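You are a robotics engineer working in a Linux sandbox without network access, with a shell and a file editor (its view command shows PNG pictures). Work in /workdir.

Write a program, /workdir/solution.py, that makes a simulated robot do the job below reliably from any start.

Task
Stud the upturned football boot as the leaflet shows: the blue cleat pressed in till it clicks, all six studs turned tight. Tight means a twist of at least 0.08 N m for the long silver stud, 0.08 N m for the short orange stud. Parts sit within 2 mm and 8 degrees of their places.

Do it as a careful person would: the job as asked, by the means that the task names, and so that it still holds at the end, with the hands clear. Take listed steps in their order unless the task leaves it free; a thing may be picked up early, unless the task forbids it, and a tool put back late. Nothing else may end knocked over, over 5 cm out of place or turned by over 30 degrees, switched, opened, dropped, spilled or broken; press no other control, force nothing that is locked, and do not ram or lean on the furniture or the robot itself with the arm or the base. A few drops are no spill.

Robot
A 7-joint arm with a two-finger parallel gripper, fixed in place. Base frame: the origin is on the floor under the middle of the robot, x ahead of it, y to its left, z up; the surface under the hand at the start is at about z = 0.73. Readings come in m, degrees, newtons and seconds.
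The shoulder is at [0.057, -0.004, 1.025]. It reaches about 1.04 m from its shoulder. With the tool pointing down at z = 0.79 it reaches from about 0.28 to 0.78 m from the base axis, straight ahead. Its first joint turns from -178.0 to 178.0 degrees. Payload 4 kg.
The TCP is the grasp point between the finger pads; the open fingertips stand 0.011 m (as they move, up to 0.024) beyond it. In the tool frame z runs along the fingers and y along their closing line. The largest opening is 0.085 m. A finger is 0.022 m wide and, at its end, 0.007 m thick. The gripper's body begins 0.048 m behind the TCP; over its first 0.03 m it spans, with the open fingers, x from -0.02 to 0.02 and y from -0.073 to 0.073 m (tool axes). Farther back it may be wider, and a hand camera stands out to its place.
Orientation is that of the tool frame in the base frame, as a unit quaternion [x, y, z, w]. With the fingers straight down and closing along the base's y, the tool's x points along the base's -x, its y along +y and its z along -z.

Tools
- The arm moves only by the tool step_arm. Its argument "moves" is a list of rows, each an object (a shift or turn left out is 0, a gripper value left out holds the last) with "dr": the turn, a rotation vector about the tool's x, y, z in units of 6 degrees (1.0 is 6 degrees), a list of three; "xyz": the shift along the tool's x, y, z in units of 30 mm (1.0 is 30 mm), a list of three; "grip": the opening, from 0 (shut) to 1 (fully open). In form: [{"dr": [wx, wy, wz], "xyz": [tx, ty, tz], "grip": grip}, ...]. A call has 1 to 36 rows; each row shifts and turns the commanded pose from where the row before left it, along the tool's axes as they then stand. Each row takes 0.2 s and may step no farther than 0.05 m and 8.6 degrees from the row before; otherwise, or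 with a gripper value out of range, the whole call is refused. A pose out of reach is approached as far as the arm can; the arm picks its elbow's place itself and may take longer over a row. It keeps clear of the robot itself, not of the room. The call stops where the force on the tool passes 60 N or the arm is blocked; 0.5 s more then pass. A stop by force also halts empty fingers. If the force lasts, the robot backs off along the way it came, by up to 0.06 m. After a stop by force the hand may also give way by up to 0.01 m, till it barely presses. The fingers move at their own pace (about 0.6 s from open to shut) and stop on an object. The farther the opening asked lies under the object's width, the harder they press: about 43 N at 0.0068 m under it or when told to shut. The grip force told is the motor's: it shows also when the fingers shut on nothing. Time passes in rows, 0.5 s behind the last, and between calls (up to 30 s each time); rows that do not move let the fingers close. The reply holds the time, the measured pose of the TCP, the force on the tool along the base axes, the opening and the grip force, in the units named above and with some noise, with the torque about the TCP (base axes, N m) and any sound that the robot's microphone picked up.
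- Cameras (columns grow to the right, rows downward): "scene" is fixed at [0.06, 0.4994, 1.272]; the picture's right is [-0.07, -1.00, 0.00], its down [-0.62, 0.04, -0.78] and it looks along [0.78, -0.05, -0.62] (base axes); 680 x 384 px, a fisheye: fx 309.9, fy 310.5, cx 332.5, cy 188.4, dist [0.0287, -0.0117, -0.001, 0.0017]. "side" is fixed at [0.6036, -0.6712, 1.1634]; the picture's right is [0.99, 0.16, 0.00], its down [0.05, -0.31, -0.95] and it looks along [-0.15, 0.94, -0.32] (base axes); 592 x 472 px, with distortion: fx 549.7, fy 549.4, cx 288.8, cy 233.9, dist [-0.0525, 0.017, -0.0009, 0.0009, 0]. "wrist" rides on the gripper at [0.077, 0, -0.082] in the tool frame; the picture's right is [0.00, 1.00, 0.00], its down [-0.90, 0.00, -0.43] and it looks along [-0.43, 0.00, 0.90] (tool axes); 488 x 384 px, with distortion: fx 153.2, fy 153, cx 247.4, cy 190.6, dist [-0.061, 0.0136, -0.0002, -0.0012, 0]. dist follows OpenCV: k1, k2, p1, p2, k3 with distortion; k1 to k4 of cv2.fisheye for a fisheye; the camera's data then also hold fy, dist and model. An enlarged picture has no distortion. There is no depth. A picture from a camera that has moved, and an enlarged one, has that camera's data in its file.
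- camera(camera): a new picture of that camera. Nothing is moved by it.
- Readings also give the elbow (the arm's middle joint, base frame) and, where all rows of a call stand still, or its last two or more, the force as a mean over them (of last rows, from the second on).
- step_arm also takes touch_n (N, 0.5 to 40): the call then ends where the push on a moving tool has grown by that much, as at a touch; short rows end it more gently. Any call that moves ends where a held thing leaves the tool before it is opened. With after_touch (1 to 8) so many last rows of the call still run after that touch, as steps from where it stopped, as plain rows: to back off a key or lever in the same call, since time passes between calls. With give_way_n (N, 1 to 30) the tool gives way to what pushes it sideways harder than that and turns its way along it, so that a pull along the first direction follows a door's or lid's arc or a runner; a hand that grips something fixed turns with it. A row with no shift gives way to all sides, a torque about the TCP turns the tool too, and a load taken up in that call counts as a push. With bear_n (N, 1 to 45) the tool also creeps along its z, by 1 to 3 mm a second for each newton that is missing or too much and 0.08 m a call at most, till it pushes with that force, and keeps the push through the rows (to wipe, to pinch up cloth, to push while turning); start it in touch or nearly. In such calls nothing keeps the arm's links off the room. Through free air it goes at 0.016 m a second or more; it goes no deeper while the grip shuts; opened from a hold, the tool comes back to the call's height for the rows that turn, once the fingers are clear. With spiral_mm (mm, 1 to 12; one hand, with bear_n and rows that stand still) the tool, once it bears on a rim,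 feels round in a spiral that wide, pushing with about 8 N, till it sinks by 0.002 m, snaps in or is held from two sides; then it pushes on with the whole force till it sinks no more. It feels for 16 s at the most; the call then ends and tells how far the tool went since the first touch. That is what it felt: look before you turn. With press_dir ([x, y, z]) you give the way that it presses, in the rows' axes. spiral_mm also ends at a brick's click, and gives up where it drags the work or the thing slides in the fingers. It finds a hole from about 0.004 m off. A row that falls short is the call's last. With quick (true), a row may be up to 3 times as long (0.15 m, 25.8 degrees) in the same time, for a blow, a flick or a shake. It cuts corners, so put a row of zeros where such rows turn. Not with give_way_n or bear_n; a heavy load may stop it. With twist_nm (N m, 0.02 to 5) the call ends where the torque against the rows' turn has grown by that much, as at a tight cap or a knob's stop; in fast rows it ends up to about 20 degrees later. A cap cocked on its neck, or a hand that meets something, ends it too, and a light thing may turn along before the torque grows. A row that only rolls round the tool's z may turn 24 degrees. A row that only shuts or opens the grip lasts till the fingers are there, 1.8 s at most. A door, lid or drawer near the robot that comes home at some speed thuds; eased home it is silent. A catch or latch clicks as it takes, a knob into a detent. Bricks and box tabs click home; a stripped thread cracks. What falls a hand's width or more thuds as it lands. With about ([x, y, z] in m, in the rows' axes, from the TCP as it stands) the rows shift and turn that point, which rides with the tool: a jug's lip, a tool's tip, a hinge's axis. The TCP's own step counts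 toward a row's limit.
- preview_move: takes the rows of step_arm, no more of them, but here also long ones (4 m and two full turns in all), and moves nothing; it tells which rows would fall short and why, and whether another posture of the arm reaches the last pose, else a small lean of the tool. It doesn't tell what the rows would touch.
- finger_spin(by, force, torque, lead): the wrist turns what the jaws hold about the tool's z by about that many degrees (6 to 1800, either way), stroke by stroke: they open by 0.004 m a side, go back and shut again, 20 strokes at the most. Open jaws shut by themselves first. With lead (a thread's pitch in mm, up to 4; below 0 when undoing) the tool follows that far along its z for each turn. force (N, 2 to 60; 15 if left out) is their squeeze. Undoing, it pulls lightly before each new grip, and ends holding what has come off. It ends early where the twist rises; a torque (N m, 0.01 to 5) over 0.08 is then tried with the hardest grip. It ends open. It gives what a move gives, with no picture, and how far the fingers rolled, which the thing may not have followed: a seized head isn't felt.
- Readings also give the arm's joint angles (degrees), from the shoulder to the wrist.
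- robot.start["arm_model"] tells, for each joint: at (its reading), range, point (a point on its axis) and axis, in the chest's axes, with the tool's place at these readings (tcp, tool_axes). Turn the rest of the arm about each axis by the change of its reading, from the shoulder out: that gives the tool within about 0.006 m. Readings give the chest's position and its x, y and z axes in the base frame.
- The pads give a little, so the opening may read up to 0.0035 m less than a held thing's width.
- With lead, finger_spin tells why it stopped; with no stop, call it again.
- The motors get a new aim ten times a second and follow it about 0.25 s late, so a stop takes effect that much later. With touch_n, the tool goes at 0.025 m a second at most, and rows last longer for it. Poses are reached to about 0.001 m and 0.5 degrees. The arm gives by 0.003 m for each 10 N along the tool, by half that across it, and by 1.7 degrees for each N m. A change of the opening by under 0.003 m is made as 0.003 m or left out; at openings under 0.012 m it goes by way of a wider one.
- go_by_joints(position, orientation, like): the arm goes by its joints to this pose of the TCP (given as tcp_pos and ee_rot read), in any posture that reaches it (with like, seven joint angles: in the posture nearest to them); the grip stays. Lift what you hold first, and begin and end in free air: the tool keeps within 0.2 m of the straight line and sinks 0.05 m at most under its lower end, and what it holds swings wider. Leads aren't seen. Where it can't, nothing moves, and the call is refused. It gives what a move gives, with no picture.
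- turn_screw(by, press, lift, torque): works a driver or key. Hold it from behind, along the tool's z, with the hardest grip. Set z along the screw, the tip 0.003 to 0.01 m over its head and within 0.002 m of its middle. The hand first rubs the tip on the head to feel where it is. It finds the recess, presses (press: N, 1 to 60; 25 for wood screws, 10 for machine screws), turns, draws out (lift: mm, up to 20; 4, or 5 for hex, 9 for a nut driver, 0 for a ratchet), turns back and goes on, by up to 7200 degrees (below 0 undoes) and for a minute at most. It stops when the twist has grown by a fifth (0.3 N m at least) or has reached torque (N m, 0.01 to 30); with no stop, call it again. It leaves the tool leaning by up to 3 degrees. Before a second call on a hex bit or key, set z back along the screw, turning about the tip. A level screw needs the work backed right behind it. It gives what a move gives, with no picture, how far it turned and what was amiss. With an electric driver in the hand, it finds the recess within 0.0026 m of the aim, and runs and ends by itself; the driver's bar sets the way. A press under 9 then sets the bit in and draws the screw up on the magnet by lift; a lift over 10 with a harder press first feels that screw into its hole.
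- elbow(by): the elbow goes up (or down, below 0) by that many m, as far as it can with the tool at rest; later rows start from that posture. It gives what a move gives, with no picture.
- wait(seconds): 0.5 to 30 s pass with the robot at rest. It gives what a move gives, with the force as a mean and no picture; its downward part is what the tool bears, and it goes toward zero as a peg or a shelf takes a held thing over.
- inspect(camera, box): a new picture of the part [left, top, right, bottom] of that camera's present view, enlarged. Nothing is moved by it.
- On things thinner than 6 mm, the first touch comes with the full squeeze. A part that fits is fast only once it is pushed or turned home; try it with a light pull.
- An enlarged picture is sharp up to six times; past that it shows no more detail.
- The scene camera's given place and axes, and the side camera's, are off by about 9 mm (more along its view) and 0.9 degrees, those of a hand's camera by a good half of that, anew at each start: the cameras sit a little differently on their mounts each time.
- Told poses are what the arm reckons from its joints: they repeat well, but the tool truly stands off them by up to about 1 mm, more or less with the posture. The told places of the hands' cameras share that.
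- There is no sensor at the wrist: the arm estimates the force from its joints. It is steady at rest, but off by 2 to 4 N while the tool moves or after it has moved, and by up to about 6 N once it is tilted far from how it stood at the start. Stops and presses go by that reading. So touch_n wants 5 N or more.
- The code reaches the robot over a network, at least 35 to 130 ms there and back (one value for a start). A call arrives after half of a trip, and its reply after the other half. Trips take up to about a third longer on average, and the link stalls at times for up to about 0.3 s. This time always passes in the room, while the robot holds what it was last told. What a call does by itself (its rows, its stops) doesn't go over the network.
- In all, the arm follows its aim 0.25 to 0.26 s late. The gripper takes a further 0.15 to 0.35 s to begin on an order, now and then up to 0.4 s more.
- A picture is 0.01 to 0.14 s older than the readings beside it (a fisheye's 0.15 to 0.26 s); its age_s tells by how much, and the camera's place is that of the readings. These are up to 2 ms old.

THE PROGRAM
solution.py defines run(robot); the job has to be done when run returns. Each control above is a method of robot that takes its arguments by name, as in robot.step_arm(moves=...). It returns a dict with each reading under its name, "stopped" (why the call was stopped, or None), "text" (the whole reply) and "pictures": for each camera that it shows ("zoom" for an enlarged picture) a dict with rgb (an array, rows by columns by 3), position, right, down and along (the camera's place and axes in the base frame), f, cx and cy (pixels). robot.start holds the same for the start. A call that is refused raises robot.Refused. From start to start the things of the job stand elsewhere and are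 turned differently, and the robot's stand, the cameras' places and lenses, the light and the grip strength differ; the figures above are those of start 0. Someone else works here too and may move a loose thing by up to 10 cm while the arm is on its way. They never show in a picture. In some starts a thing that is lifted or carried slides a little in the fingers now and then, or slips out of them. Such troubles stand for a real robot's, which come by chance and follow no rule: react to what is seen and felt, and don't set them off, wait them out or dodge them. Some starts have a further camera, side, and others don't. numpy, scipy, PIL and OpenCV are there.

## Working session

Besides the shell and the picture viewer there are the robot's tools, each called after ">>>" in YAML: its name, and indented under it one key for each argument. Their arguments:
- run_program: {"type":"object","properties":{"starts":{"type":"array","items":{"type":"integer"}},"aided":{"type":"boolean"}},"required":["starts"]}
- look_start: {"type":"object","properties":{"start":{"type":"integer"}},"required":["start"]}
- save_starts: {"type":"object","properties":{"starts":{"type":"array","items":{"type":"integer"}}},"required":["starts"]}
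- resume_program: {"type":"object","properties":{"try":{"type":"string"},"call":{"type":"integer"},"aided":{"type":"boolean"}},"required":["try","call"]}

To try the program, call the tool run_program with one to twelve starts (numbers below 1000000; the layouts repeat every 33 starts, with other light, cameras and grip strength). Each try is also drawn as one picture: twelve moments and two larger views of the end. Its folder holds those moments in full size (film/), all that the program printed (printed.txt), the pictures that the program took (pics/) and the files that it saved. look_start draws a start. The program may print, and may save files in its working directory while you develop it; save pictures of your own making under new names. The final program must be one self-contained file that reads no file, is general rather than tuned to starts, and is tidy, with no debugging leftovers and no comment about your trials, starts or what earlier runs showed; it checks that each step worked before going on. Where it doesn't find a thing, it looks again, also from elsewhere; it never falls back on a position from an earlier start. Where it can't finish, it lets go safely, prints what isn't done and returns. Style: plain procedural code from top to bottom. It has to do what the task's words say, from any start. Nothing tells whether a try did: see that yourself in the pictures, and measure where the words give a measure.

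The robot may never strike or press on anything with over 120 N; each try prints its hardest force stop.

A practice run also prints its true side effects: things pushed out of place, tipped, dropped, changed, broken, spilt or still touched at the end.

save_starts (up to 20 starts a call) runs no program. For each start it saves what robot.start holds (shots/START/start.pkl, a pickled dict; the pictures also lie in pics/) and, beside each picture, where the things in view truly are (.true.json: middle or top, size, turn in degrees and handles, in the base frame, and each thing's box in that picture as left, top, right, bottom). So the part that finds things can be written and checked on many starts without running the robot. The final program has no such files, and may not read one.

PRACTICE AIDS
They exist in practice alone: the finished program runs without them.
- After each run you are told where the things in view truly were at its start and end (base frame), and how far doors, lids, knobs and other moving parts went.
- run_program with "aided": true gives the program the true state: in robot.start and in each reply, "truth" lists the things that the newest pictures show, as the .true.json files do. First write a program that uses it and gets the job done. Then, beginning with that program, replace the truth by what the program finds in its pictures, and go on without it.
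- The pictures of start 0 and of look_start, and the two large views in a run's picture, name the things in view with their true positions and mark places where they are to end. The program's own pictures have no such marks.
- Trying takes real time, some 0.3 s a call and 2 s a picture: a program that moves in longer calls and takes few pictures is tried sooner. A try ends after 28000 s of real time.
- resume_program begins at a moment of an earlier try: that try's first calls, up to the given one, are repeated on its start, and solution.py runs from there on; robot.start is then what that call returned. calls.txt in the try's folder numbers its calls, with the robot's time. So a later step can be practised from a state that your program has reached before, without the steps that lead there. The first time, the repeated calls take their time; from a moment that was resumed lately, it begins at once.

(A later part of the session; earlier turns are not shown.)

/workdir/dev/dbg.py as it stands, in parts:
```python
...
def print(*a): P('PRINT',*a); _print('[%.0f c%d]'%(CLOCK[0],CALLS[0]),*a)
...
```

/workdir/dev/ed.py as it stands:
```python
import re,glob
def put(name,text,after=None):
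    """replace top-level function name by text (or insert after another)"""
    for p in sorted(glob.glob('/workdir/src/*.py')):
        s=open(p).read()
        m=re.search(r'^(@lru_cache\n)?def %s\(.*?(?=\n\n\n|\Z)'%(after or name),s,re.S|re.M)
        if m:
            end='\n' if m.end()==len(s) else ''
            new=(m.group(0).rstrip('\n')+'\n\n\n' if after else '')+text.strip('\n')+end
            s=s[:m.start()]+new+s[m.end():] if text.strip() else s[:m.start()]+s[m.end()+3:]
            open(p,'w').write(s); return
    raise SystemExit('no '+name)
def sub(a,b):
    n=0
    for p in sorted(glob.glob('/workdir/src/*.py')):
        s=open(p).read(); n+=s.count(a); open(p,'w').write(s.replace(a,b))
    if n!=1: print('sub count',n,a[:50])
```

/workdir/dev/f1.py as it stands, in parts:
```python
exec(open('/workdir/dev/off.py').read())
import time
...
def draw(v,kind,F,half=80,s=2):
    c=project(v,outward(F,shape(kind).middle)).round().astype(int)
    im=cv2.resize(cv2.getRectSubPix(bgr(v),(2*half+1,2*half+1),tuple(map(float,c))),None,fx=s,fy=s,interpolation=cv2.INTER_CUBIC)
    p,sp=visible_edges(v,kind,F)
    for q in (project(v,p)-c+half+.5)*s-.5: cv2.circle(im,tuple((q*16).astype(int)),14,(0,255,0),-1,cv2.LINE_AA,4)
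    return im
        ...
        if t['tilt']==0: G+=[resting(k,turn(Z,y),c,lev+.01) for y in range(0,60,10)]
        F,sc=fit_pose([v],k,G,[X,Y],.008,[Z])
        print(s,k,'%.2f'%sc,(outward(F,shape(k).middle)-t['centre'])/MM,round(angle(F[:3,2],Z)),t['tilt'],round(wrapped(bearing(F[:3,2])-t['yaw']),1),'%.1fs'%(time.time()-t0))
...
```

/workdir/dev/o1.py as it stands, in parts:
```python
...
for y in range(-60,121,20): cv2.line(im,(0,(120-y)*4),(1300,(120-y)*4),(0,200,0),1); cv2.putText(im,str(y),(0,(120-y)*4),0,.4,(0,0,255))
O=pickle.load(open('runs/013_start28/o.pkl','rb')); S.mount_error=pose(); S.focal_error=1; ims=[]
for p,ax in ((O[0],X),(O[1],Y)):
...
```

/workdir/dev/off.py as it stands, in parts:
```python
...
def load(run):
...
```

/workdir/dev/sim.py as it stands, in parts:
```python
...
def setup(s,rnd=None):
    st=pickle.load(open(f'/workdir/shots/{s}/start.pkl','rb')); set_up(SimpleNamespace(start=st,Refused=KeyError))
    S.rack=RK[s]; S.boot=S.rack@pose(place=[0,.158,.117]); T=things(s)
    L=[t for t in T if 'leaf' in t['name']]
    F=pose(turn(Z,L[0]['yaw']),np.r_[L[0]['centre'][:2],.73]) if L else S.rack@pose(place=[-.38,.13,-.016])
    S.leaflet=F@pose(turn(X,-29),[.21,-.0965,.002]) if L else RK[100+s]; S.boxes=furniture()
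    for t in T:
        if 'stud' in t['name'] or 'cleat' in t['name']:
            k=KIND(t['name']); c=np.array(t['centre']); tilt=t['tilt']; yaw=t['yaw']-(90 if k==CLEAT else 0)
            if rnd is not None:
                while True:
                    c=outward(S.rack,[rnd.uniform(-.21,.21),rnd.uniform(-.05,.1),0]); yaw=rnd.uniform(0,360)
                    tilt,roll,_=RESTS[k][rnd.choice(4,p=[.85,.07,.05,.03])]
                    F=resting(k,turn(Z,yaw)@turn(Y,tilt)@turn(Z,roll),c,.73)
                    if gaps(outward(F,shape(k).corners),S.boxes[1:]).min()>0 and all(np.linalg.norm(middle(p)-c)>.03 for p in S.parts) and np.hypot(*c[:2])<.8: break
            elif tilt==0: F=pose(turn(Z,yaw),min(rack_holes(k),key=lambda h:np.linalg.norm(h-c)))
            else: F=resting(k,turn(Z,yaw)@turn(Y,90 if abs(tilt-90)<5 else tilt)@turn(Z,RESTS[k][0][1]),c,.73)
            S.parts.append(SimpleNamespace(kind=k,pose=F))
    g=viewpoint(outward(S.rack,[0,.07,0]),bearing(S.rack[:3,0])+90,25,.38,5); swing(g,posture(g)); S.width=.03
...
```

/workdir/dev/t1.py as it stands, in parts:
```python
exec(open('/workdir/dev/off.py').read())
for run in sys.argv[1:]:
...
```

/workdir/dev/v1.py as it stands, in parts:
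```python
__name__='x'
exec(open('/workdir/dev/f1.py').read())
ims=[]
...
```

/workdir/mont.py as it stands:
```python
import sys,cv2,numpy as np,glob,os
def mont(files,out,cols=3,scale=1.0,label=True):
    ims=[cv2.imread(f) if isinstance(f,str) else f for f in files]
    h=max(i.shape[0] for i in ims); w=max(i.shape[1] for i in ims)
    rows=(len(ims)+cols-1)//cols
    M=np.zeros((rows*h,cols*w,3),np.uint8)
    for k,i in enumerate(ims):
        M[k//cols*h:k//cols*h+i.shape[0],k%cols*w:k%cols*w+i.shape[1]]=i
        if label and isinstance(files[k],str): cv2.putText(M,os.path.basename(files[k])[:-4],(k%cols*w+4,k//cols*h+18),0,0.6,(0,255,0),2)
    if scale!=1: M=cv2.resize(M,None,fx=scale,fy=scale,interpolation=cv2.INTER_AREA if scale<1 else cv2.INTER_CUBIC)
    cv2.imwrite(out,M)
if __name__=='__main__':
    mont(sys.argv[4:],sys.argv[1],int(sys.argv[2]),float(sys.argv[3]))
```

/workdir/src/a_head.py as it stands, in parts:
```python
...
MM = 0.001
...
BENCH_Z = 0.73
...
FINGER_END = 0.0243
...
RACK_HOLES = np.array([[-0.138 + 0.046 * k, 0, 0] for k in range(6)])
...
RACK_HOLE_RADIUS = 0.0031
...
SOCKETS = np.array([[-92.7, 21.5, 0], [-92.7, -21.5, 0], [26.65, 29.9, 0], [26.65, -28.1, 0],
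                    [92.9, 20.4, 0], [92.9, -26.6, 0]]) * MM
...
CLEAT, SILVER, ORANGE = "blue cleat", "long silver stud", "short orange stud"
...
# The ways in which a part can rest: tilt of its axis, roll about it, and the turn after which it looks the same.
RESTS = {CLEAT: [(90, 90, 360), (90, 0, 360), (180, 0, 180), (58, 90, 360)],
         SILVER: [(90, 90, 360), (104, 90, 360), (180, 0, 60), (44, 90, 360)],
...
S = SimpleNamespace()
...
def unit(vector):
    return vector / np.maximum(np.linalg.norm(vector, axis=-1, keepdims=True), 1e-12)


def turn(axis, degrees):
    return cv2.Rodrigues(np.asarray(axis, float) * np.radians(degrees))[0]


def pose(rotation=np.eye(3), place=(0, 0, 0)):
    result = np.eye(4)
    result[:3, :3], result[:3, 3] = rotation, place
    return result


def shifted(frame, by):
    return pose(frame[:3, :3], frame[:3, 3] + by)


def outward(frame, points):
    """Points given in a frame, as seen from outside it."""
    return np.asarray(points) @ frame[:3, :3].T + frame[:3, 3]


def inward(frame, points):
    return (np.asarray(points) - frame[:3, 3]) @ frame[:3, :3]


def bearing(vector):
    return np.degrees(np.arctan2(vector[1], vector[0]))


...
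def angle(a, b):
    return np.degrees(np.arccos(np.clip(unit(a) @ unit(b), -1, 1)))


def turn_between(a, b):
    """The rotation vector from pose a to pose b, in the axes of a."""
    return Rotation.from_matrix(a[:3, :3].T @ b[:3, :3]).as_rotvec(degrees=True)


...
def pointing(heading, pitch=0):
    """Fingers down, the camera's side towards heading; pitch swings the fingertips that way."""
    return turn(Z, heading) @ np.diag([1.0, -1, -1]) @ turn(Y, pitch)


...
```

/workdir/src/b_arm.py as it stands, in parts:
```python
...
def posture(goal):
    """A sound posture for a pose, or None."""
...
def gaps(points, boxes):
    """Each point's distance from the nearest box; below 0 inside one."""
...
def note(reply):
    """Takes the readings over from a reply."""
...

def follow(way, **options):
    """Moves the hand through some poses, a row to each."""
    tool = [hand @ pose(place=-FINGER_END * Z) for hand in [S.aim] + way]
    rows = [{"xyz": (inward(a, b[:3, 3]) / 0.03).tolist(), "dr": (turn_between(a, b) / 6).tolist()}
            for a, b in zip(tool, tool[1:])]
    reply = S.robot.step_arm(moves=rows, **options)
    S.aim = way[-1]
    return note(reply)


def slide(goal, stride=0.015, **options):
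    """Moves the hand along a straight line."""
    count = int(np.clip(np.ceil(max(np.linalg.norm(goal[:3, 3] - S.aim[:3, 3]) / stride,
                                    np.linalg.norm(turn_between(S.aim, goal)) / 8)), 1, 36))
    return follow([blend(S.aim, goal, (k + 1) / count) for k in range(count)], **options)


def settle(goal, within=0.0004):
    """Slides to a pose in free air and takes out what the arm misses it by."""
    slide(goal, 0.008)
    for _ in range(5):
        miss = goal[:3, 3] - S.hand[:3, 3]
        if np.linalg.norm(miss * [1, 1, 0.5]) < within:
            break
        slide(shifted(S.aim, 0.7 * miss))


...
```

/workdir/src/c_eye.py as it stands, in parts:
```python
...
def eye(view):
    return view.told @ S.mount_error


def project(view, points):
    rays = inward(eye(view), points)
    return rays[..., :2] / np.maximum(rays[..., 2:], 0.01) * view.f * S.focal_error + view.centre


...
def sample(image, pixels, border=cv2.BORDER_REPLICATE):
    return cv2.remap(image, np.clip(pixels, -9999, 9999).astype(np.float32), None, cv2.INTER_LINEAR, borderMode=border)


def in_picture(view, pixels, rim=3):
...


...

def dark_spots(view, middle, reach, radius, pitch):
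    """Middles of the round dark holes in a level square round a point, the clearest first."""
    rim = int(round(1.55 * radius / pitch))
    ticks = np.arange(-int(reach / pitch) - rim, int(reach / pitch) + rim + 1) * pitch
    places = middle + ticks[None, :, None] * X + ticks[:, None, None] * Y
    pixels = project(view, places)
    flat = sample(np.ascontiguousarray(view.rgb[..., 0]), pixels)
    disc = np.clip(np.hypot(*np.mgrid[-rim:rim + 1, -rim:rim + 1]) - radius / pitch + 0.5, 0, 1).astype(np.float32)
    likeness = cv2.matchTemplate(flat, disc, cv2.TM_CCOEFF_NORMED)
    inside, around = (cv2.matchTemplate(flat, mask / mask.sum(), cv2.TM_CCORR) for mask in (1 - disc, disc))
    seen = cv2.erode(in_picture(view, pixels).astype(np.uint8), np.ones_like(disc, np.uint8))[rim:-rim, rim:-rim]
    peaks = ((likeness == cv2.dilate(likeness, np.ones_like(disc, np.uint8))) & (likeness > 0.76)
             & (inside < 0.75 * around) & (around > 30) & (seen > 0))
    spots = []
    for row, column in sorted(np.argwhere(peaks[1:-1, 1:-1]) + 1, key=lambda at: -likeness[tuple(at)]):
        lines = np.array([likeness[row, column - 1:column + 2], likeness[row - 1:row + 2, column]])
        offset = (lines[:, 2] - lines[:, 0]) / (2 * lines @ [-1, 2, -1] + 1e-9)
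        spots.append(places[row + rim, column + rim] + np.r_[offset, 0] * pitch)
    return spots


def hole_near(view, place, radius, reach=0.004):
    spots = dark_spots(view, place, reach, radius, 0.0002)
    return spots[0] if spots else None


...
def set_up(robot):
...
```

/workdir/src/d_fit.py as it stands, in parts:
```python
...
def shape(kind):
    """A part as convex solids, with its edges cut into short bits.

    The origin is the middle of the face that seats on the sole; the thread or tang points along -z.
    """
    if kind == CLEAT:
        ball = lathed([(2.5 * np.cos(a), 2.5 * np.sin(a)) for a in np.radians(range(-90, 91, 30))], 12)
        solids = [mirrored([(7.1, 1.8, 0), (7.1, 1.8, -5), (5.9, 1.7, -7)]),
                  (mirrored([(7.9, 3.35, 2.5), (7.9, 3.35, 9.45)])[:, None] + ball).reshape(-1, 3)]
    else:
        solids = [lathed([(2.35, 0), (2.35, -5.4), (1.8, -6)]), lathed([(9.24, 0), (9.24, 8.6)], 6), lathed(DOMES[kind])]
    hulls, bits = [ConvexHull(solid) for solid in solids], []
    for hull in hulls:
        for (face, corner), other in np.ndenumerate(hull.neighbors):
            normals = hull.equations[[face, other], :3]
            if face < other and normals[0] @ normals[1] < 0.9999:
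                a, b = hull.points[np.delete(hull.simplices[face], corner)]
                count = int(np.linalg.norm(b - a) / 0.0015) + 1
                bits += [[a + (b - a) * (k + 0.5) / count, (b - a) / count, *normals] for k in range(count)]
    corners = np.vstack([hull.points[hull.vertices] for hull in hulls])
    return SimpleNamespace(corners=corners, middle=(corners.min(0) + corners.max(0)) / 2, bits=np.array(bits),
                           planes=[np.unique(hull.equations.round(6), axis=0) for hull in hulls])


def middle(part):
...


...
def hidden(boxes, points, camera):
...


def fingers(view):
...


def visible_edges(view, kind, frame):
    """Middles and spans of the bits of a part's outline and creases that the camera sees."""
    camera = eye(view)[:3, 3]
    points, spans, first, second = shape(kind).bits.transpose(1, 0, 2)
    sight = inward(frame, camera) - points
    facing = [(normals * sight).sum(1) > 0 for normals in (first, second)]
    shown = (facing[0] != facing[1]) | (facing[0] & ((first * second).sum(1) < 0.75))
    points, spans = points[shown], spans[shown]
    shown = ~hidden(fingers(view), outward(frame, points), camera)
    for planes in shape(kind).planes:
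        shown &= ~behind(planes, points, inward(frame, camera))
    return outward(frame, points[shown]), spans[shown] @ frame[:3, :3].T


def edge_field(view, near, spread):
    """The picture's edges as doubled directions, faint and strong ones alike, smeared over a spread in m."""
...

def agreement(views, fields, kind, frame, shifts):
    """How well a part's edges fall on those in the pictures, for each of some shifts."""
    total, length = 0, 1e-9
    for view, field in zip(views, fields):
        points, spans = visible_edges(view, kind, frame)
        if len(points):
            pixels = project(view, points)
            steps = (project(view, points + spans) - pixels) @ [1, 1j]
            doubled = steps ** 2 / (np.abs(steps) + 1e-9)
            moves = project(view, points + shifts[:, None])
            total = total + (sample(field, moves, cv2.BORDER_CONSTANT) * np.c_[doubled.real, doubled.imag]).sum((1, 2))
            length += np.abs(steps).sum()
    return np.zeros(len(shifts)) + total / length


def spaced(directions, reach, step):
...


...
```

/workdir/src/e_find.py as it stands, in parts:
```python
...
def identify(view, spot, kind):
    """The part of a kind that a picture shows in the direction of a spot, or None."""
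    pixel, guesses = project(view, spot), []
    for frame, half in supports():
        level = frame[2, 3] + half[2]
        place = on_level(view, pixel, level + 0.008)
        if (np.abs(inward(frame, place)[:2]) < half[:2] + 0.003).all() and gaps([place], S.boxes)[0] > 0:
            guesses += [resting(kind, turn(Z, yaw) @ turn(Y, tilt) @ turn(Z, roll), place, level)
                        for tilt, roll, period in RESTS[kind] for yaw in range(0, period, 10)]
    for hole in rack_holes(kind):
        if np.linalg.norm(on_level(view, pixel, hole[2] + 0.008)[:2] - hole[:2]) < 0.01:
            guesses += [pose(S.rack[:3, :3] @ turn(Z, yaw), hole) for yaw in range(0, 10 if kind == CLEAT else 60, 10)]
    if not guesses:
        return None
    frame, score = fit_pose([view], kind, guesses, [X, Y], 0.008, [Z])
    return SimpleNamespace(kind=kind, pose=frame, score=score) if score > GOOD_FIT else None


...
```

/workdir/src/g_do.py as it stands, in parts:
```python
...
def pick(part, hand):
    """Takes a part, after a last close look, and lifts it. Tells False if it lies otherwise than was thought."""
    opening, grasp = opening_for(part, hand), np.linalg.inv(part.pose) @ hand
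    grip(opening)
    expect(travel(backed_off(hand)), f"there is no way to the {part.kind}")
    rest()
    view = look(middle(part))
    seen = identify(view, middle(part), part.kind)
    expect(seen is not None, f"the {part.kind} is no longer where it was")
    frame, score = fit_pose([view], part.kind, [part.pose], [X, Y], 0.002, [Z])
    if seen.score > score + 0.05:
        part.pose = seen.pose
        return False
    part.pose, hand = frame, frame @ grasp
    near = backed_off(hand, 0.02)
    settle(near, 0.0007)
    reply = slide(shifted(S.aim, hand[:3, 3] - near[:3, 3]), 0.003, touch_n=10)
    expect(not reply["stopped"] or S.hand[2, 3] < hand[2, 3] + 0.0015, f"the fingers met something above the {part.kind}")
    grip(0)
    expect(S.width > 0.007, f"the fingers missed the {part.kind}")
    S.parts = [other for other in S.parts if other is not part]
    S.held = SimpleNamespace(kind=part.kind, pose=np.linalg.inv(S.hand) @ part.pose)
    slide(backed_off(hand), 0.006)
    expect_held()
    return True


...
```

```bash
cd /workdir && cat > /tmp/e2.py <<'EOF'
import sys; sys.path.insert(0,'/workdir/dev')
from ed import *
put('follow','''
def follow(way, **options):
    """Moves the hand through some poses, a row to each. Rows count to 0.1 mm and 0.01 degrees."""
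    tool, rows = S.aim @ pose(place=-FINGER_END * Z), []
    for hand in way:
        shift, rotation = inward(tool, outward(hand, -FINGER_END * Z)).round(4), turn_between(tool, hand).round(2)
        rows.append({"xyz": (shift / 0.03).tolist(), "dr": (rotation / 6).tolist()})
        tool = tool @ pose(turn(rotation, 1), shift)
    reply = S.robot.step_arm(moves=rows, **options)
    S.aim = tool @ pose(place=FINGER_END * Z)
    return note(reply)
''')
sub('''        slide(shifted(S.aim, 0.7 * miss))
''','''        S.aim = shifted(S.aim, -0.7 * miss)
        slide(goal)
''')
put('agreement','''
def edge_match(view, field, kind, frame, shifts):
    """How well a part's edges fall on those in the picture, for each of some shifts."""
    points, spans = visible_edges(view, kind, frame)
    if len(points) < 10:
        return np.zeros(len(shifts))
    steps = (project(view, points + spans) - project(view, points)) @ [1, 1j]
    doubled = steps ** 2 / (np.abs(steps) + 1e-9) / np.abs(steps).sum()
    seen = sample(field, project(view, points + shifts[:, None]), cv2.BORDER_CONSTANT)
    return (seen * np.c_[doubled.real, doubled.imag]).sum((1, 2))


def blue_patch(view, near):
    """What is blue round a point, in a picture of half the size."""
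    red, _, blue = np.log(cv2.pyrDown(view.rgb) + 12).transpose(2, 0, 1)
    reach = 0.025 * view.f / np.linalg.norm(near - eye(view)[:3, 3])
    close = np.linalg.norm(2 * np.indices(red.shape)[::-1].transpose(1, 2, 0) - project(view, near), axis=2) < reach
    return np.clip((blue - red - 0.3) / 0.2, 0, 1) * close


def patch_match(view, patch, kind, frame, shifts):
    """The share of a part's silhouette and a patch in the picture that is common to both, for each of some shifts."""
    outlines = [project(view, outward(frame, solid)) / 2 for solid in shape(kind).solids]
    corner = np.vstack(outlines).min(0) - 2
    size = np.minimum(np.ptp(np.vstack(outlines), axis=0) + 5, 300).astype(int)
    fine = np.zeros(4 * size[::-1], np.float32)
    for outline in outlines:
        cv2.fillConvexPoly(fine, cv2.convexHull((4 * (outline - corner) + 2).astype(np.int32)), 1)
    mask = cv2.resize(fine, tuple(size), interpolation=cv2.INTER_AREA)
    common = cv2.filter2D(patch, -1, mask, anchor=(0, 0), borderType=cv2.BORDER_CONSTANT)
    centre = outward(frame, shape(kind).middle)
    corners = corner + project(view, centre + shifts) - project(view, centre)
    return 2 * sample(common, corners[None], cv2.BORDER_CONSTANT)[0] / (mask.sum() + patch.sum())
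''')
sub('''    corners = np.vstack([hull.points[hull.vertices] for hull in hulls])
    return SimpleNamespace(corners=corners, middle=(corners.min(0) + corners.max(0)) / 2, bits=np.array(bits),
                           planes=''','''    solids = [hull.points[hull.vertices] for hull in hulls]
    corners = np.vstack(solids)
    return SimpleNamespace(solids=solids, corners=corners, middle=(corners.min(0) + corners.max(0)) / 2,
                           bits=np.array(bits), planes=''')
put('fit_pose','''
def turned_about(frame, pivot, axis, degrees):
    rotation = turn(axis, degrees)
    return pose(rotation, pivot - rotation @ pivot) @ frame


def fit_pose(view, kind, guesses, directions, reach, axis=None):
    """The best pose near any guess, shifted along directions and turned about an axis, and how well it fits."""
    def best(frame):
        scores = edge_match(view, field, kind, frame, shifts)
        if kind == CLEAT:
            scores = 0.5 * scores + 4 * patch_match(view, patch, kind, frame, shifts) - 3.3
        return shifted(frame, shifts[scores.argmax()]), scores.max()

    near = outward(guesses[0], shape(kind).middle)
    patch, field, shifts = blue_patch(view, near), edge_field(view, near, 0.0005), spaced(directions, reach, 0.0007)
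    fits = [best(guess) for guess in guesses]
    for keep, step in ((10, 0.0004), (5, 0.0002), (3, 0.0001)):
        field, shifts = edge_field(view, near, step / 2), spaced(directions, 2.1 * step, step)
        turns = [(Z, 0)] if axis is None else [(axis, k * step / 0.00014) for k in range(-2, 3)]
        fits = [max((best(turned_about(frame, outward(frame, shape(kind).middle), *by)) for by in turns),
                    key=lambda fit: fit[1]) for frame, _ in sorted(fits, key=lambda fit: -fit[1])[:keep]]
    return max(fits, key=lambda fit: fit[1])
''')
sub("fit_pose([view], kind, guesses, [X, Y], 0.008, [Z])","fit_pose(view, kind, guesses, [X, Y], 0.008, Z)")
sub("fit_pose([view], part.kind, [part.pose], [X, Y], 0.002, [Z])","fit_pose(view, part.kind, [part.pose], [X, Y], 0.002, Z)")
EOF
python3 /tmp/e2.py; cat > dev/f2.py <<'EOF'
__name__='x'
exec(open('/workdir/dev/f1.py').read())
GOOD_FIT=-9
def tn(v,p,d=.012):
    T=[t for t in v.truth if 'stud' in t['name'] or 'cleat' in t['name']]
    t=min(T,key=lambda t:np.linalg.norm(t['centre']-p),default=None)
    return t if t and np.linalg.norm(t['centre']-p)<d else None
ims=[]
for run in sys.argv[1:]:
    V=load(run); line=''
    for i,v in enumerate(V):
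        tag=getattr(v,'tag','')
        if tag=='part' and v.kind==CLEAT:
            t=tn(v,v.spot); r=identify(v,v.spot,v.kind)
            if r is None: continue
            line+=' %d:%.2f'%(i,r.score)+('(%.1f,%d)'%(np.linalg.norm(middle(r)-t['centre'])/MM,round(angle(r.pose[:3,2],Z)-t['tilt'])) if t else '')
            if (t and (r.score<.7 or abs(angle(r.pose[:3,2],Z)-t['tilt'])>8)) or (not t and r.score>.3): ims.append(draw(v,v.kind,r.pose)); cv2.putText(ims[-1],run[9:]+':%d'%i,(4,20),0,.7,(0,255,0),2)
        if tag=='held':
            x,y,z=v.hand[:3,:3].T; m=shape(v.kind).middle; F=v.hand@v.square; t=tn(v,outward(F,m),.03)
            F=shifted(F,(t['centre']-outward(F,m))*.7); piv=outward(F,.0045*Z); across=unit(np.cross(y,piv-eye(v)[:3,3]))
            a,sa=fit_pose(v,v.kind,[F],[across,y/4],.005)
            b,sb=fit_pose(v,v.kind,[turned_about(F,piv,y,k) for k in range(-42,43,6)],[across,y/6],.007,y)
            print(run[9:],i,v.kind,'%.2f %.2f'%(sa,sb),(outward(a,m)-t['centre'])@v.hand[:3,:3]/MM,(outward(b,m)-t['centre'])@v.hand[:3,:3]/MM,'tilt',round(angle(a[:3,2],Z)),round(angle(b[:3,2],Z)),t['tilt'])
    print(run,line)
mont(ims[:18],'v/a.png',6,.8)
EOF
OMP_NUM_THREADS=1 python3 dev/f2.py 015_start0 015_start1 015_start6
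```

```text
0 36 blue cleat 0.89 1.01 [0.03 0.6  0.32] [-0.08  0.58  0.61] tilt 90 86 90
0 37 blue cleat 0.55 0.66 [-0.08 -0.25  0.56] [0.33 0.13 1.09] tilt 0 12 3
0 62 blue cleat 0.25 0.88 [-1.12 -0.39 -0.17] [-0.78 -0.44  0.73] tilt 58 28 180
0 63 blue cleat 0.53 0.76 [-1.65  0.69  2.08] [-1.47  0.46  2.33] tilt 0 14 140
015_start0  19:1.00(0.7,0) 33:0.96(0.8,0) 34:0.87(0.8,0) 35:1.06(0.4,0) 38:-2.21 39:-2.99 40:-2.79 41:-2.99 42:-2.72 43:-3.02 44:-2.72 45:-3.03 46:-2.68 47:-3.02 48:-2.68 52:0.75(1.0,0) 60:0.92(3.4,-122) 61:0.79(0.7,0) 64:0.92(6.6,-180) 65:1.06(0.6,0) 66:0.89(6.6,-180) 67:1.06(0.5,0) 68:1.04(0.5,0) 69:0.60(7.8,0) 70:1.02(0.5,0) 71:1.04(0.7,0) 72:1.03(0.7,0) 73:1.03(0.5,0) 74:0.86(0.5,0) 75:0.83(0.5,0) 76:1.03(0.6,0) 77:1.05(0.6,0) 78:1.03(0.4,0) 79:1.05(0.4,0) 80:1.05(0.5,0) 81:1.04(0.6,0) 97:0.48(0.4,0) 99:0.96(0.9,0) 100:0.96(0.7,0) 101:0.98(0.4,0) 102:0.96(0.7,0) 103:0.65(0.5,0) 104:0.90(0.6,0) 105:1.02(0.8,0) 106:0.94(0.4,0) 107:0.67(0.5,0) 108:0.88(0.5,0) 109:0.88(0.8,0) 110:0.76(0.9,0) 111:0.75(0.8,0) 112:0.98(0.7,0) 113:1.01(0.6,0) 114:1.04(0.6,0) 115:0.91(0.7,0) 116:0.92(0.5,0) 117:1.08(0.4,0) 118:1.06(0.5,0) 119:0.92(0.7,0) 120:0.98(0.4,0) 121:0.91(0.6,0) 122:0.96(0.3,0)
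1 40 blue cleat 0.76 0.87 [ 0.08 -0.18  0.43] [ 0.09 -0.2   0.64] tilt 90 86 90
1 55 blue cleat 0.84 0.98 [ 0.53 -0.44  0.49] [ 0.42 -0.56  0.78] tilt 90 85 90
1 56 blue cleat 0.66 0.72 [-0.91  0.24  0.86] [-0.78  0.43  1.35] tilt 0 16 1
1 88 blue cleat -0.17 0.18 [-0.41 -0.83 -0.05] [-1.74 -0.94 -0.22] tilt 90 40 90
1 89 blue cleat 0.80 0.82 [-0.27  0.73  1.95] [-0.25  0.68  1.81] tilt 0 0 17
1 92 blue cleat 0.78 0.82 [ 0.65 -0.34  0.5 ] [-0.52 -0.32  0.11] tilt 0 26 2
1 107 long silver stud 0.76 0.76 [-0.24  0.12  0.09] [-0.24  0.12  0.09] tilt 90 90 90
1 108 long silver stud 0.52 0.82 [-1.5   0.22 -0.98] [-0.3   0.25 -0.3 ] tilt 0 12 11
1 111 long silver stud 0.67 0.68 [ 0.89 -0.18  0.53] [ 0.94 -0.19  0.41] tilt 0 1 0
015_start1  29:0.23(3.3,-32) 39:0.98(1.0,0) 43:0.82(1.5,0) 54:0.98(1.5,0) 57:-3.02 58:-3.01 59:-3.03 60:-3.01 61:-3.03 62:-3.02 63:-3.02 64:-3.01 65:-3.09 69:0.61(1.1,0) 83:0.75(0.7,0) 84:0.71(1.9,-32) 85:0.91(1.6,0) 86:0.94(0.9,0) 87:0.60(3.9,-32) 90:0.28(1.1,0) 91:1.07(1.4,0)
6 56 blue cleat 0.86 1.03 [-0.77 -0.17 -0.44] [-0.89 -0.12 -0.14] tilt 90 85 90
6 57 blue cleat 0.81 0.82 [-0.13 -0.38  1.36] [-0.04 -0.34  1.63] tilt 0 3 1
6 60 blue cleat 0.00 0.16 [ 0.37 -1.9   0.88] [-0.1  -1.28 -0.42] tilt 0 36 43
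6 77 blue cleat 0.88 1.05 [-0.07  0.37  0.1 ] [-0.14  0.37  0.25] tilt 90 85 90
6 78 blue cleat 0.76 0.78 [0.6  0.65 0.32] [0.68 0.56 0.38] tilt 0 2 5
6 81 blue cleat 0.77 0.82 [-0.43  0.3  -0.13] [-1.17  0.32 -0.25] tilt 0 17 0
6 93 long silver stud 0.86 0.87 [ 0.14 -0.69 -0.01] [ 0.21 -0.7  -0.15] tilt 90 90 90
6 94 long silver stud 0.79 0.81 [ 0.7  -0.2   0.62] [ 0.77 -0.21  0.47] tilt 0 0 0
6 97 long silver stud 0.71 0.77 [ 0.05 -0.29  0.03] [ 0.05 -0.29  0.03] tilt 0 1 0
6 115 long silver stud 0.88 0.90 [-0.28 -0.83 -0.07] [-0.21 -0.84 -0.21] tilt 90 90 90
6 116 long silver stud 0.78 0.80 [0.29 0.14 0.07] [0.52 0.14 0.04] tilt 0 2 0
6 119 long silver stud 0.66 0.73 [ 0.01 -0.02 -0.19] [-0.06  0.04 -0.25] tilt 0 2 0
015_start6  25:1.08(0.3,0) 36:0.98(1.2,0) 37:0.96(0.8,0) 38:1.06(0.2,0) 50:0.97(0.3,0) 55:1.08(0.1,0) 58:0.38(1.5,-32) 59:0.61(1.2,0) 70:0.97(0.2,0) 74:1.04(0.7,0) 75:1.08(0.6,0) 76:1.06(0.3,0) 79:0.65(1.2,0) 80:1.08(0.7,0)
```

```bash
cd /workdir; cat > /tmp/t.py <<'EOF'
__name__='x'
exec(open('/workdir/dev/f1.py').read())
GOOD_FIT=-9; ims=[]
for run,ids in (('015_start0',(60,97,69,37)),('015_start1',(29,84,87,90,88)),('015_start6',(58,79,77))):
    V=load(run)
    for i in ids:
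        v=V[i]
        if v.tag=='held': F=v.hand@v.square
        else: F=identify(v,v.spot,CLEAT).pose
        im=draw(v,CLEAT,F,90,1.4); cv2.putText(im,run[9:]+':%d'%i,(4,20),0,.7,(0,255,0),2); ims.append(im)
        L=np.log(cv2.GaussianBlur(v.rgb,None,1)+12); w=SimpleNamespace(**vars(v)); w.rgb=cv2.applyColorMap(np.clip((L[...,2]-L[...,0])*255,0,255).astype(np.uint8),cv2.COLORMAP_JET)[...,::-1]
        ims.append(draw(w,CLEAT,F,90,1.4))
mont(ims,'v/a.png',6,1)
EOF
python3 /tmp/t.py
```

```text
(no output)
```

View /workdir/v/a.png

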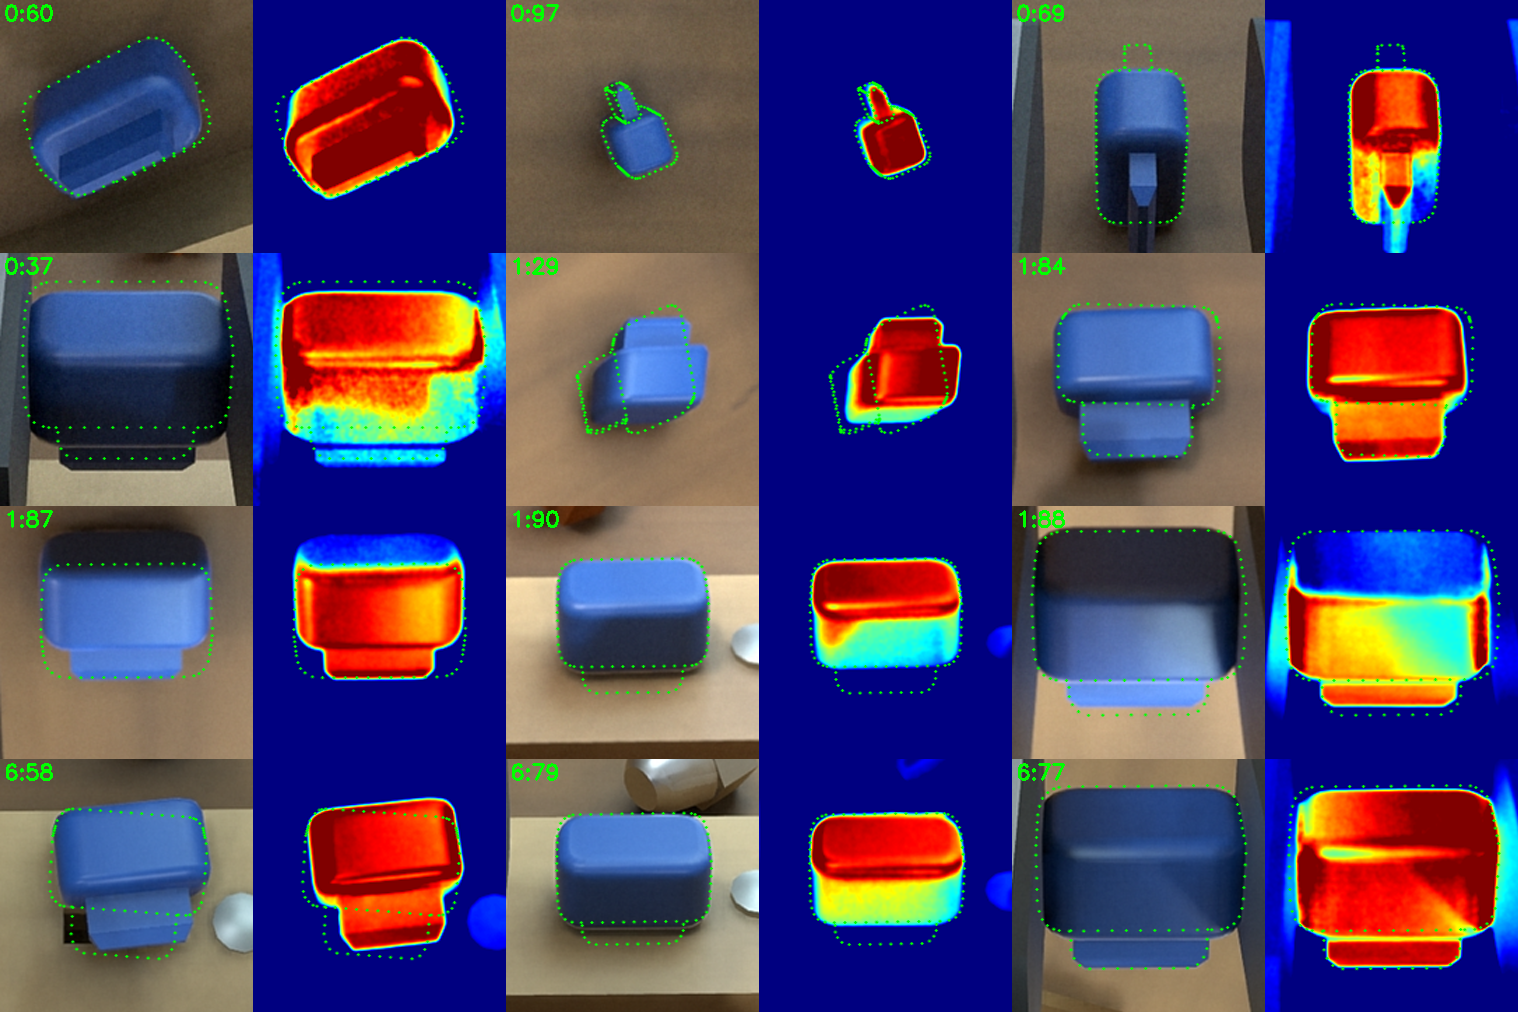

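```bash
cd /workdir && cat > /tmp/e3.py <<'EOF'
import sys; sys.path.insert(0,'/workdir/dev')
from ed import *
put('blue_patch','''
def blue_patch(view, near):
    """A picture of half the size: 1 where it is blue round a point, -1 where it shows wood or something pale."""
    red, _, blue = np.log(cv2.pyrDown(view.rgb) + 12).transpose(2, 0, 1)
    reach = 0.025 * view.f / np.linalg.norm(near - eye(view)[:3, 3])
    close = np.linalg.norm(2 * np.indices(red.shape)[::-1].transpose(1, 2, 0) - project(view, near), axis=2) < reach
    limit = np.where(red > np.log(100), 0.3, -0.05)
    return (np.clip((blue - red - 0.35) / 0.2, 0, 1) * close - np.clip((limit - blue + red) / 0.15, 0, 1)).astype(np.float32)
''')
put('patch_match','''
def patch_mismatch(view, patch, kind, frame, shifts):
    """The blue outside a part's silhouette and the ground inside it, as a share of its area, for each of some shifts."""
    solids = [outward(frame, solid) for solid in shape(kind).solids]
    if is_sunk(solids[0].mean(0)[None])[0]:
        solids = solids[1:]
    outlines = [project(view, solid) / 2 for solid in solids]
    corner = np.vstack(outlines).min(0) - 2
    size = np.minimum(np.ptp(np.vstack(outlines), axis=0) + 5, 300).astype(int)
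    fine = np.zeros(4 * size[::-1], np.float32)
    for outline in outlines:
        cv2.fillConvexPoly(fine, cv2.convexHull((4 * (outline - corner) + 2).astype(np.int32)), 1)
    mask = cv2.resize(fine, tuple(size), interpolation=cv2.INTER_AREA)
    covered = cv2.filter2D(patch, -1, mask, anchor=(0, 0), borderType=cv2.BORDER_CONSTANT)
    centre = outward(frame, shape(kind).middle)
    corners = corner + (project(view, centre + shifts) - project(view, centre)) / 2
    return (np.maximum(patch, 0).sum() - sample(covered, corners[None], cv2.BORDER_CONSTANT)[0]) / mask.sum()
''')
sub("0.5 * scores + 4 * patch_match(view, patch, kind, frame, shifts) - 3.3","scores - 3 * patch_mismatch(view, patch, kind, frame, shifts)")
sub("scores = scores - 3","scores -= 3")
put('fingers','''
def is_sunk(points):
    return gaps(points, S.boxes[1:6]) < -0.0005
''',after='fingers')
sub("shown = ~hidden(fingers(view), outward(frame, points), camera)","shown = ~hidden(fingers(view), outward(frame, points), camera) & ~is_sunk(outward(frame, points))")
sub("(180, 0, 180), (58, 90, 360)]","(180, 0, 180)]")
sub('''    steps = (project(view, points + spans) - project(view, points)) @ [1, 1j]
    doubled = steps ** 2 / (np.abs(steps) + 1e-9) / np.abs(steps).sum()
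''','''    pixels = project(view, points)
    steps = (project(view, points + spans) - pixels) @ [1, 1j]
    outline = cv2.arcLength(cv2.convexHull(pixels.astype(np.float32)), True)
    doubled = steps ** 2 / (np.abs(steps) + 1e-9) / np.sqrt(np.abs(steps).sum() * outline)
''')
EOF
python3 /tmp/e3.py; cat > dev/f2.py <<'EOF'
__name__='x'
exec(open('/workdir/dev/f1.py').read())
GOOD_FIT=-9
def tn(v,p,d=.012):
    T=[t for t in v.truth if 'stud' in t['name'] or 'cleat' in t['name']]
    t=min(T,key=lambda t:np.linalg.norm(t['centre']-p),default=None)
    return t if t and np.linalg.norm(t['centre']-p)<d else None
ims=[]
for run in sys.argv[1:]:
    V=load(run); bad=''; SC={}
    for i,v in enumerate(V):
        tag=getattr(v,'tag','')
        if tag=='part':
            t=tn(v,v.spot); r=identify(v,v.spot,v.kind)
            if r is None:
                if t: bad+=' %d:none'%i
                continue
            SC.setdefault((v.kind.split()[1],bool(t)),[]).append(r.score)
            if t: e=np.linalg.norm(middle(r)-t['centre'])/MM; a=round(angle(r.pose[:3,2],Z)-t['tilt'])
            if (t and (r.score<.6 or abs(a)>8 or e>2)) or (not t and r.score>.55):
                bad+=' %d:%.2f'%(i,r.score)+('(%.1f,%d)'%(e,a) if t else ''); ims.append(draw(v,v.kind,r.pose)); cv2.putText(ims[-1],run[9:]+':%d'%i,(4,20),0,.7,(0,255,0),2)
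        if tag=='held':
            x,y,z=v.hand[:3,:3].T; m=shape(v.kind).middle; F=v.hand@v.square; t=tn(v,outward(F,m),.03)
            if not t: continue
            F=shifted(F,(t['centre']-outward(F,m))*.7); piv=outward(F,.0045*Z); across=unit(np.cross(y,piv-eye(v)[:3,3]))
            a,sa=fit_pose(v,v.kind,[F],[across,y/4],.005)
            b,sb=fit_pose(v,v.kind,[turned_about(F,piv,y,k) for k in range(-42,43,6)],[across,y/6],.007,y)
            print(run[9:],i,v.kind.split()[1][0],'%.2f %.2f'%(sa,sb),'tilt',round(angle(a[:3,2],Z)),round(angle(b[:3,2],Z)),t['tilt'],end=' | ')
    print('\n',run,{k:(len(s),round(float(min(s)),2),round(float(max(s)),2)) for k,s in SC.items()},bad)
if ims: mont(ims[:18],'v/a.png',6,.8)
EOF
OMP_NUM_THREADS=1 python3 dev/f2.py 015_start0 015_start1 015_start6
```

```text
0 36 c 0.73 0.96 tilt 90 87 90 | 0 37 c 0.74 0.75 tilt 0 2 3 | 0 62 c -0.02 0.92 tilt 58 29 180 | 0 63 c 0.35 0.92 tilt 0 39 140 | 
 015_start0 {('cleat', True): (50, 0.57, 1.35), ('orange', True): (12, 1.08, 1.34), ('silver', True): (6, 0.91, 1.1), ('silver', False): (2, 0.43, 0.53), ('cleat', False): (11, -2.28, -1.67)}  60:0.57(0.6,0) 64:0.69(6.6,-180)
1 40 c 0.73 0.96 tilt 90 86 90 | 1 55 c 0.61 0.82 tilt 90 85 90 | 1 56 c 0.60 0.73 tilt 0 4 1 | 1 88 c 0.62 0.89 tilt 90 85 90 | 1 89 c 0.62 0.68 tilt 0 14 17 | 1 92 c 0.60 0.65 tilt 0 28 2 | 1 107 s 1.15 1.16 tilt 90 89 90 | 1 108 s 0.78 1.29 tilt 0 12 11 | 1 111 s 1.00 1.02 tilt 0 1 0 | 
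 015_start1 {('orange', True): (16, 0.97, 1.1), ('cleat', True): (12, 0.51, 0.97), ('silver', True): (8, 0.84, 1.26), ('silver', False): (3, 0.47, 0.58), ('cleat', False): (9, -2.47, -2.16)}  48:0.58 83:0.51(0.7,0)
6 56 c 0.64 0.95 tilt 90 84 90 | 6 57 c 0.68 0.69 tilt 0 3 1 | 6 60 c -0.33 -0.03 tilt 0 19 43 | 6 77 c 0.67 1.00 tilt 90 85 90 | 6 78 c 0.76 0.78 tilt 0 1 5 | 6 81 c 0.67 0.77 tilt 0 5 0 | 6 93 s 1.28 1.30 tilt 90 90 90 | 6 94 s 1.18 1.20 tilt 0 0 0 | 6 97 s 1.18 1.23 tilt 0 1 0 | 6 115 s 1.32 1.35 tilt 90 90 90 | 6 116 s 1.16 1.19 tilt 0 2 0 | 6 119 s 1.08 1.16 tilt 0 2 0 | 
 015_start6 {('cleat', True): (14, 0.79, 1.18), ('orange', True): (25, 1.02, 1.36), ('silver', True): (17, 0.62, 1.74), ('silver', False): (14, 0.21, 0.72)}  31:0.59 52:0.65 73:0.66 135:0.72
```

```bash
cd /workdir && cat > /tmp/t.py <<'EOF'
exec(open('/workdir/dev/off.py').read())
import inspect
src=open('src/c_eye.py').read(); src=src[src.index('def dark_spots'):src.index('def hole_near')]
for ch,R in ((0,.00275),(2,.0048),(2,.0052),(2,.0056)):
    exec(src.replace('rgb[..., 0]','rgb[..., %d]'%ch).replace('        spots.append(','        LK.append(likeness[row,column]); spots.append('))
    out=[]
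    for run in ('015_start0','015_start1','015_start6','012_start2','012_start16','013_start28'):
        V=load(run); LK=[]; n=0; E=[]; nr=0
        for v in V[:23]:
            for h in outward(S.boot,SOCKETS):
                if in_picture(v,project(v,h),25):
                    n+=1; s=hole_near(v,h,R)
                    if s is not None: E.append(np.linalg.norm(s-h))
        lk=np.median(LK)
        for v in V[:23]:
            for h in outward(S.rack,RACK_HOLES): nr+=in_picture(v,project(v,h),5) and hole_near(v,h,RACK_HOLE_RADIUS) is not None
        out.append('%d/%d e%.2f l%.2f r%d'%(len(E),n,np.mean(E)/MM,lk,nr))
    print(ch,R,out)
for s in range(33):
    st=pickle.load(open(f'/workdir/shots/{s}/start.pkl','rb')); set_up(SimpleNamespace(start=st))
    first = np.clip(bearing(S.hand[:3, 3] - S.arm.shoulder), -30, 30); r=''
    for heading, reach in ((first, 0.36), (first,.4),(0, 0.42), (-45, 0.40), (45, 0.40), (-20, 0.46), (20, 0.46)):
        goal = pose(pointing(heading, 30), S.arm.shoulder * (X + Y) + reach * turn(Z, heading) @ X + (BENCH_Z + 0.38) * Z)
        r+='x' if posture(goal) is None else '.'
    if 'x' in r: print(s,round(first),r,end='; ')
EOF
OMP_NUM_THREADS=1 python3 /tmp/t.py
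```

```text
Traceback (most recent call last):
  File "/tmp/t.py", line 8, in <module>
    V=load(run); LK=[]; n=0; E=[]; nr=0
  File "<string>", line 7, in load
FileNotFoundError: [Errno 2] No such file or directory: '/workdir/runs/013_start28/log.pkl'
```

```bash
cd /workdir && sed -i "s/,'013_start28'//" /tmp/t.py && OMP_NUM_THREADS=1 python3 /tmp/t.py
```

```text
0 0.00275 ['23/26 e0.15 l0.91 r52', '23/29 e0.42 l0.90 r45', '22/28 e0.43 l0.92 r43', '17/19 e0.53 l0.89 r12', '13/24 e0.13 l0.95 r59']
2 0.0048 ['24/26 e0.16 l0.96 r52', '27/29 e0.40 l0.95 r45', '25/28 e0.44 l0.96 r43', '17/19 e0.59 l0.84 r12', '22/24 e0.58 l0.97 r59']
2 0.0052 ['24/26 e0.15 l0.93 r52', '27/29 e0.41 l0.92 r45', '25/28 e0.43 l0.93 r43', '17/19 e0.57 l0.82 r12', '22/24 e0.58 l0.94 r59']
2 0.0056 ['24/26 e0.20 l0.86 r52', '26/29 e0.43 l0.86 r45', '25/28 e0.43 l0.85 r43', '16/19 e0.52 l0.80 r12', '20/24 e0.64 l0.86 r59']
3 -30 x......; 8 -30 x......; 17 -30 x......; 21 -30 x......; 22 -30 x......; 27 -29 x......; 32 -30 x......; 
```

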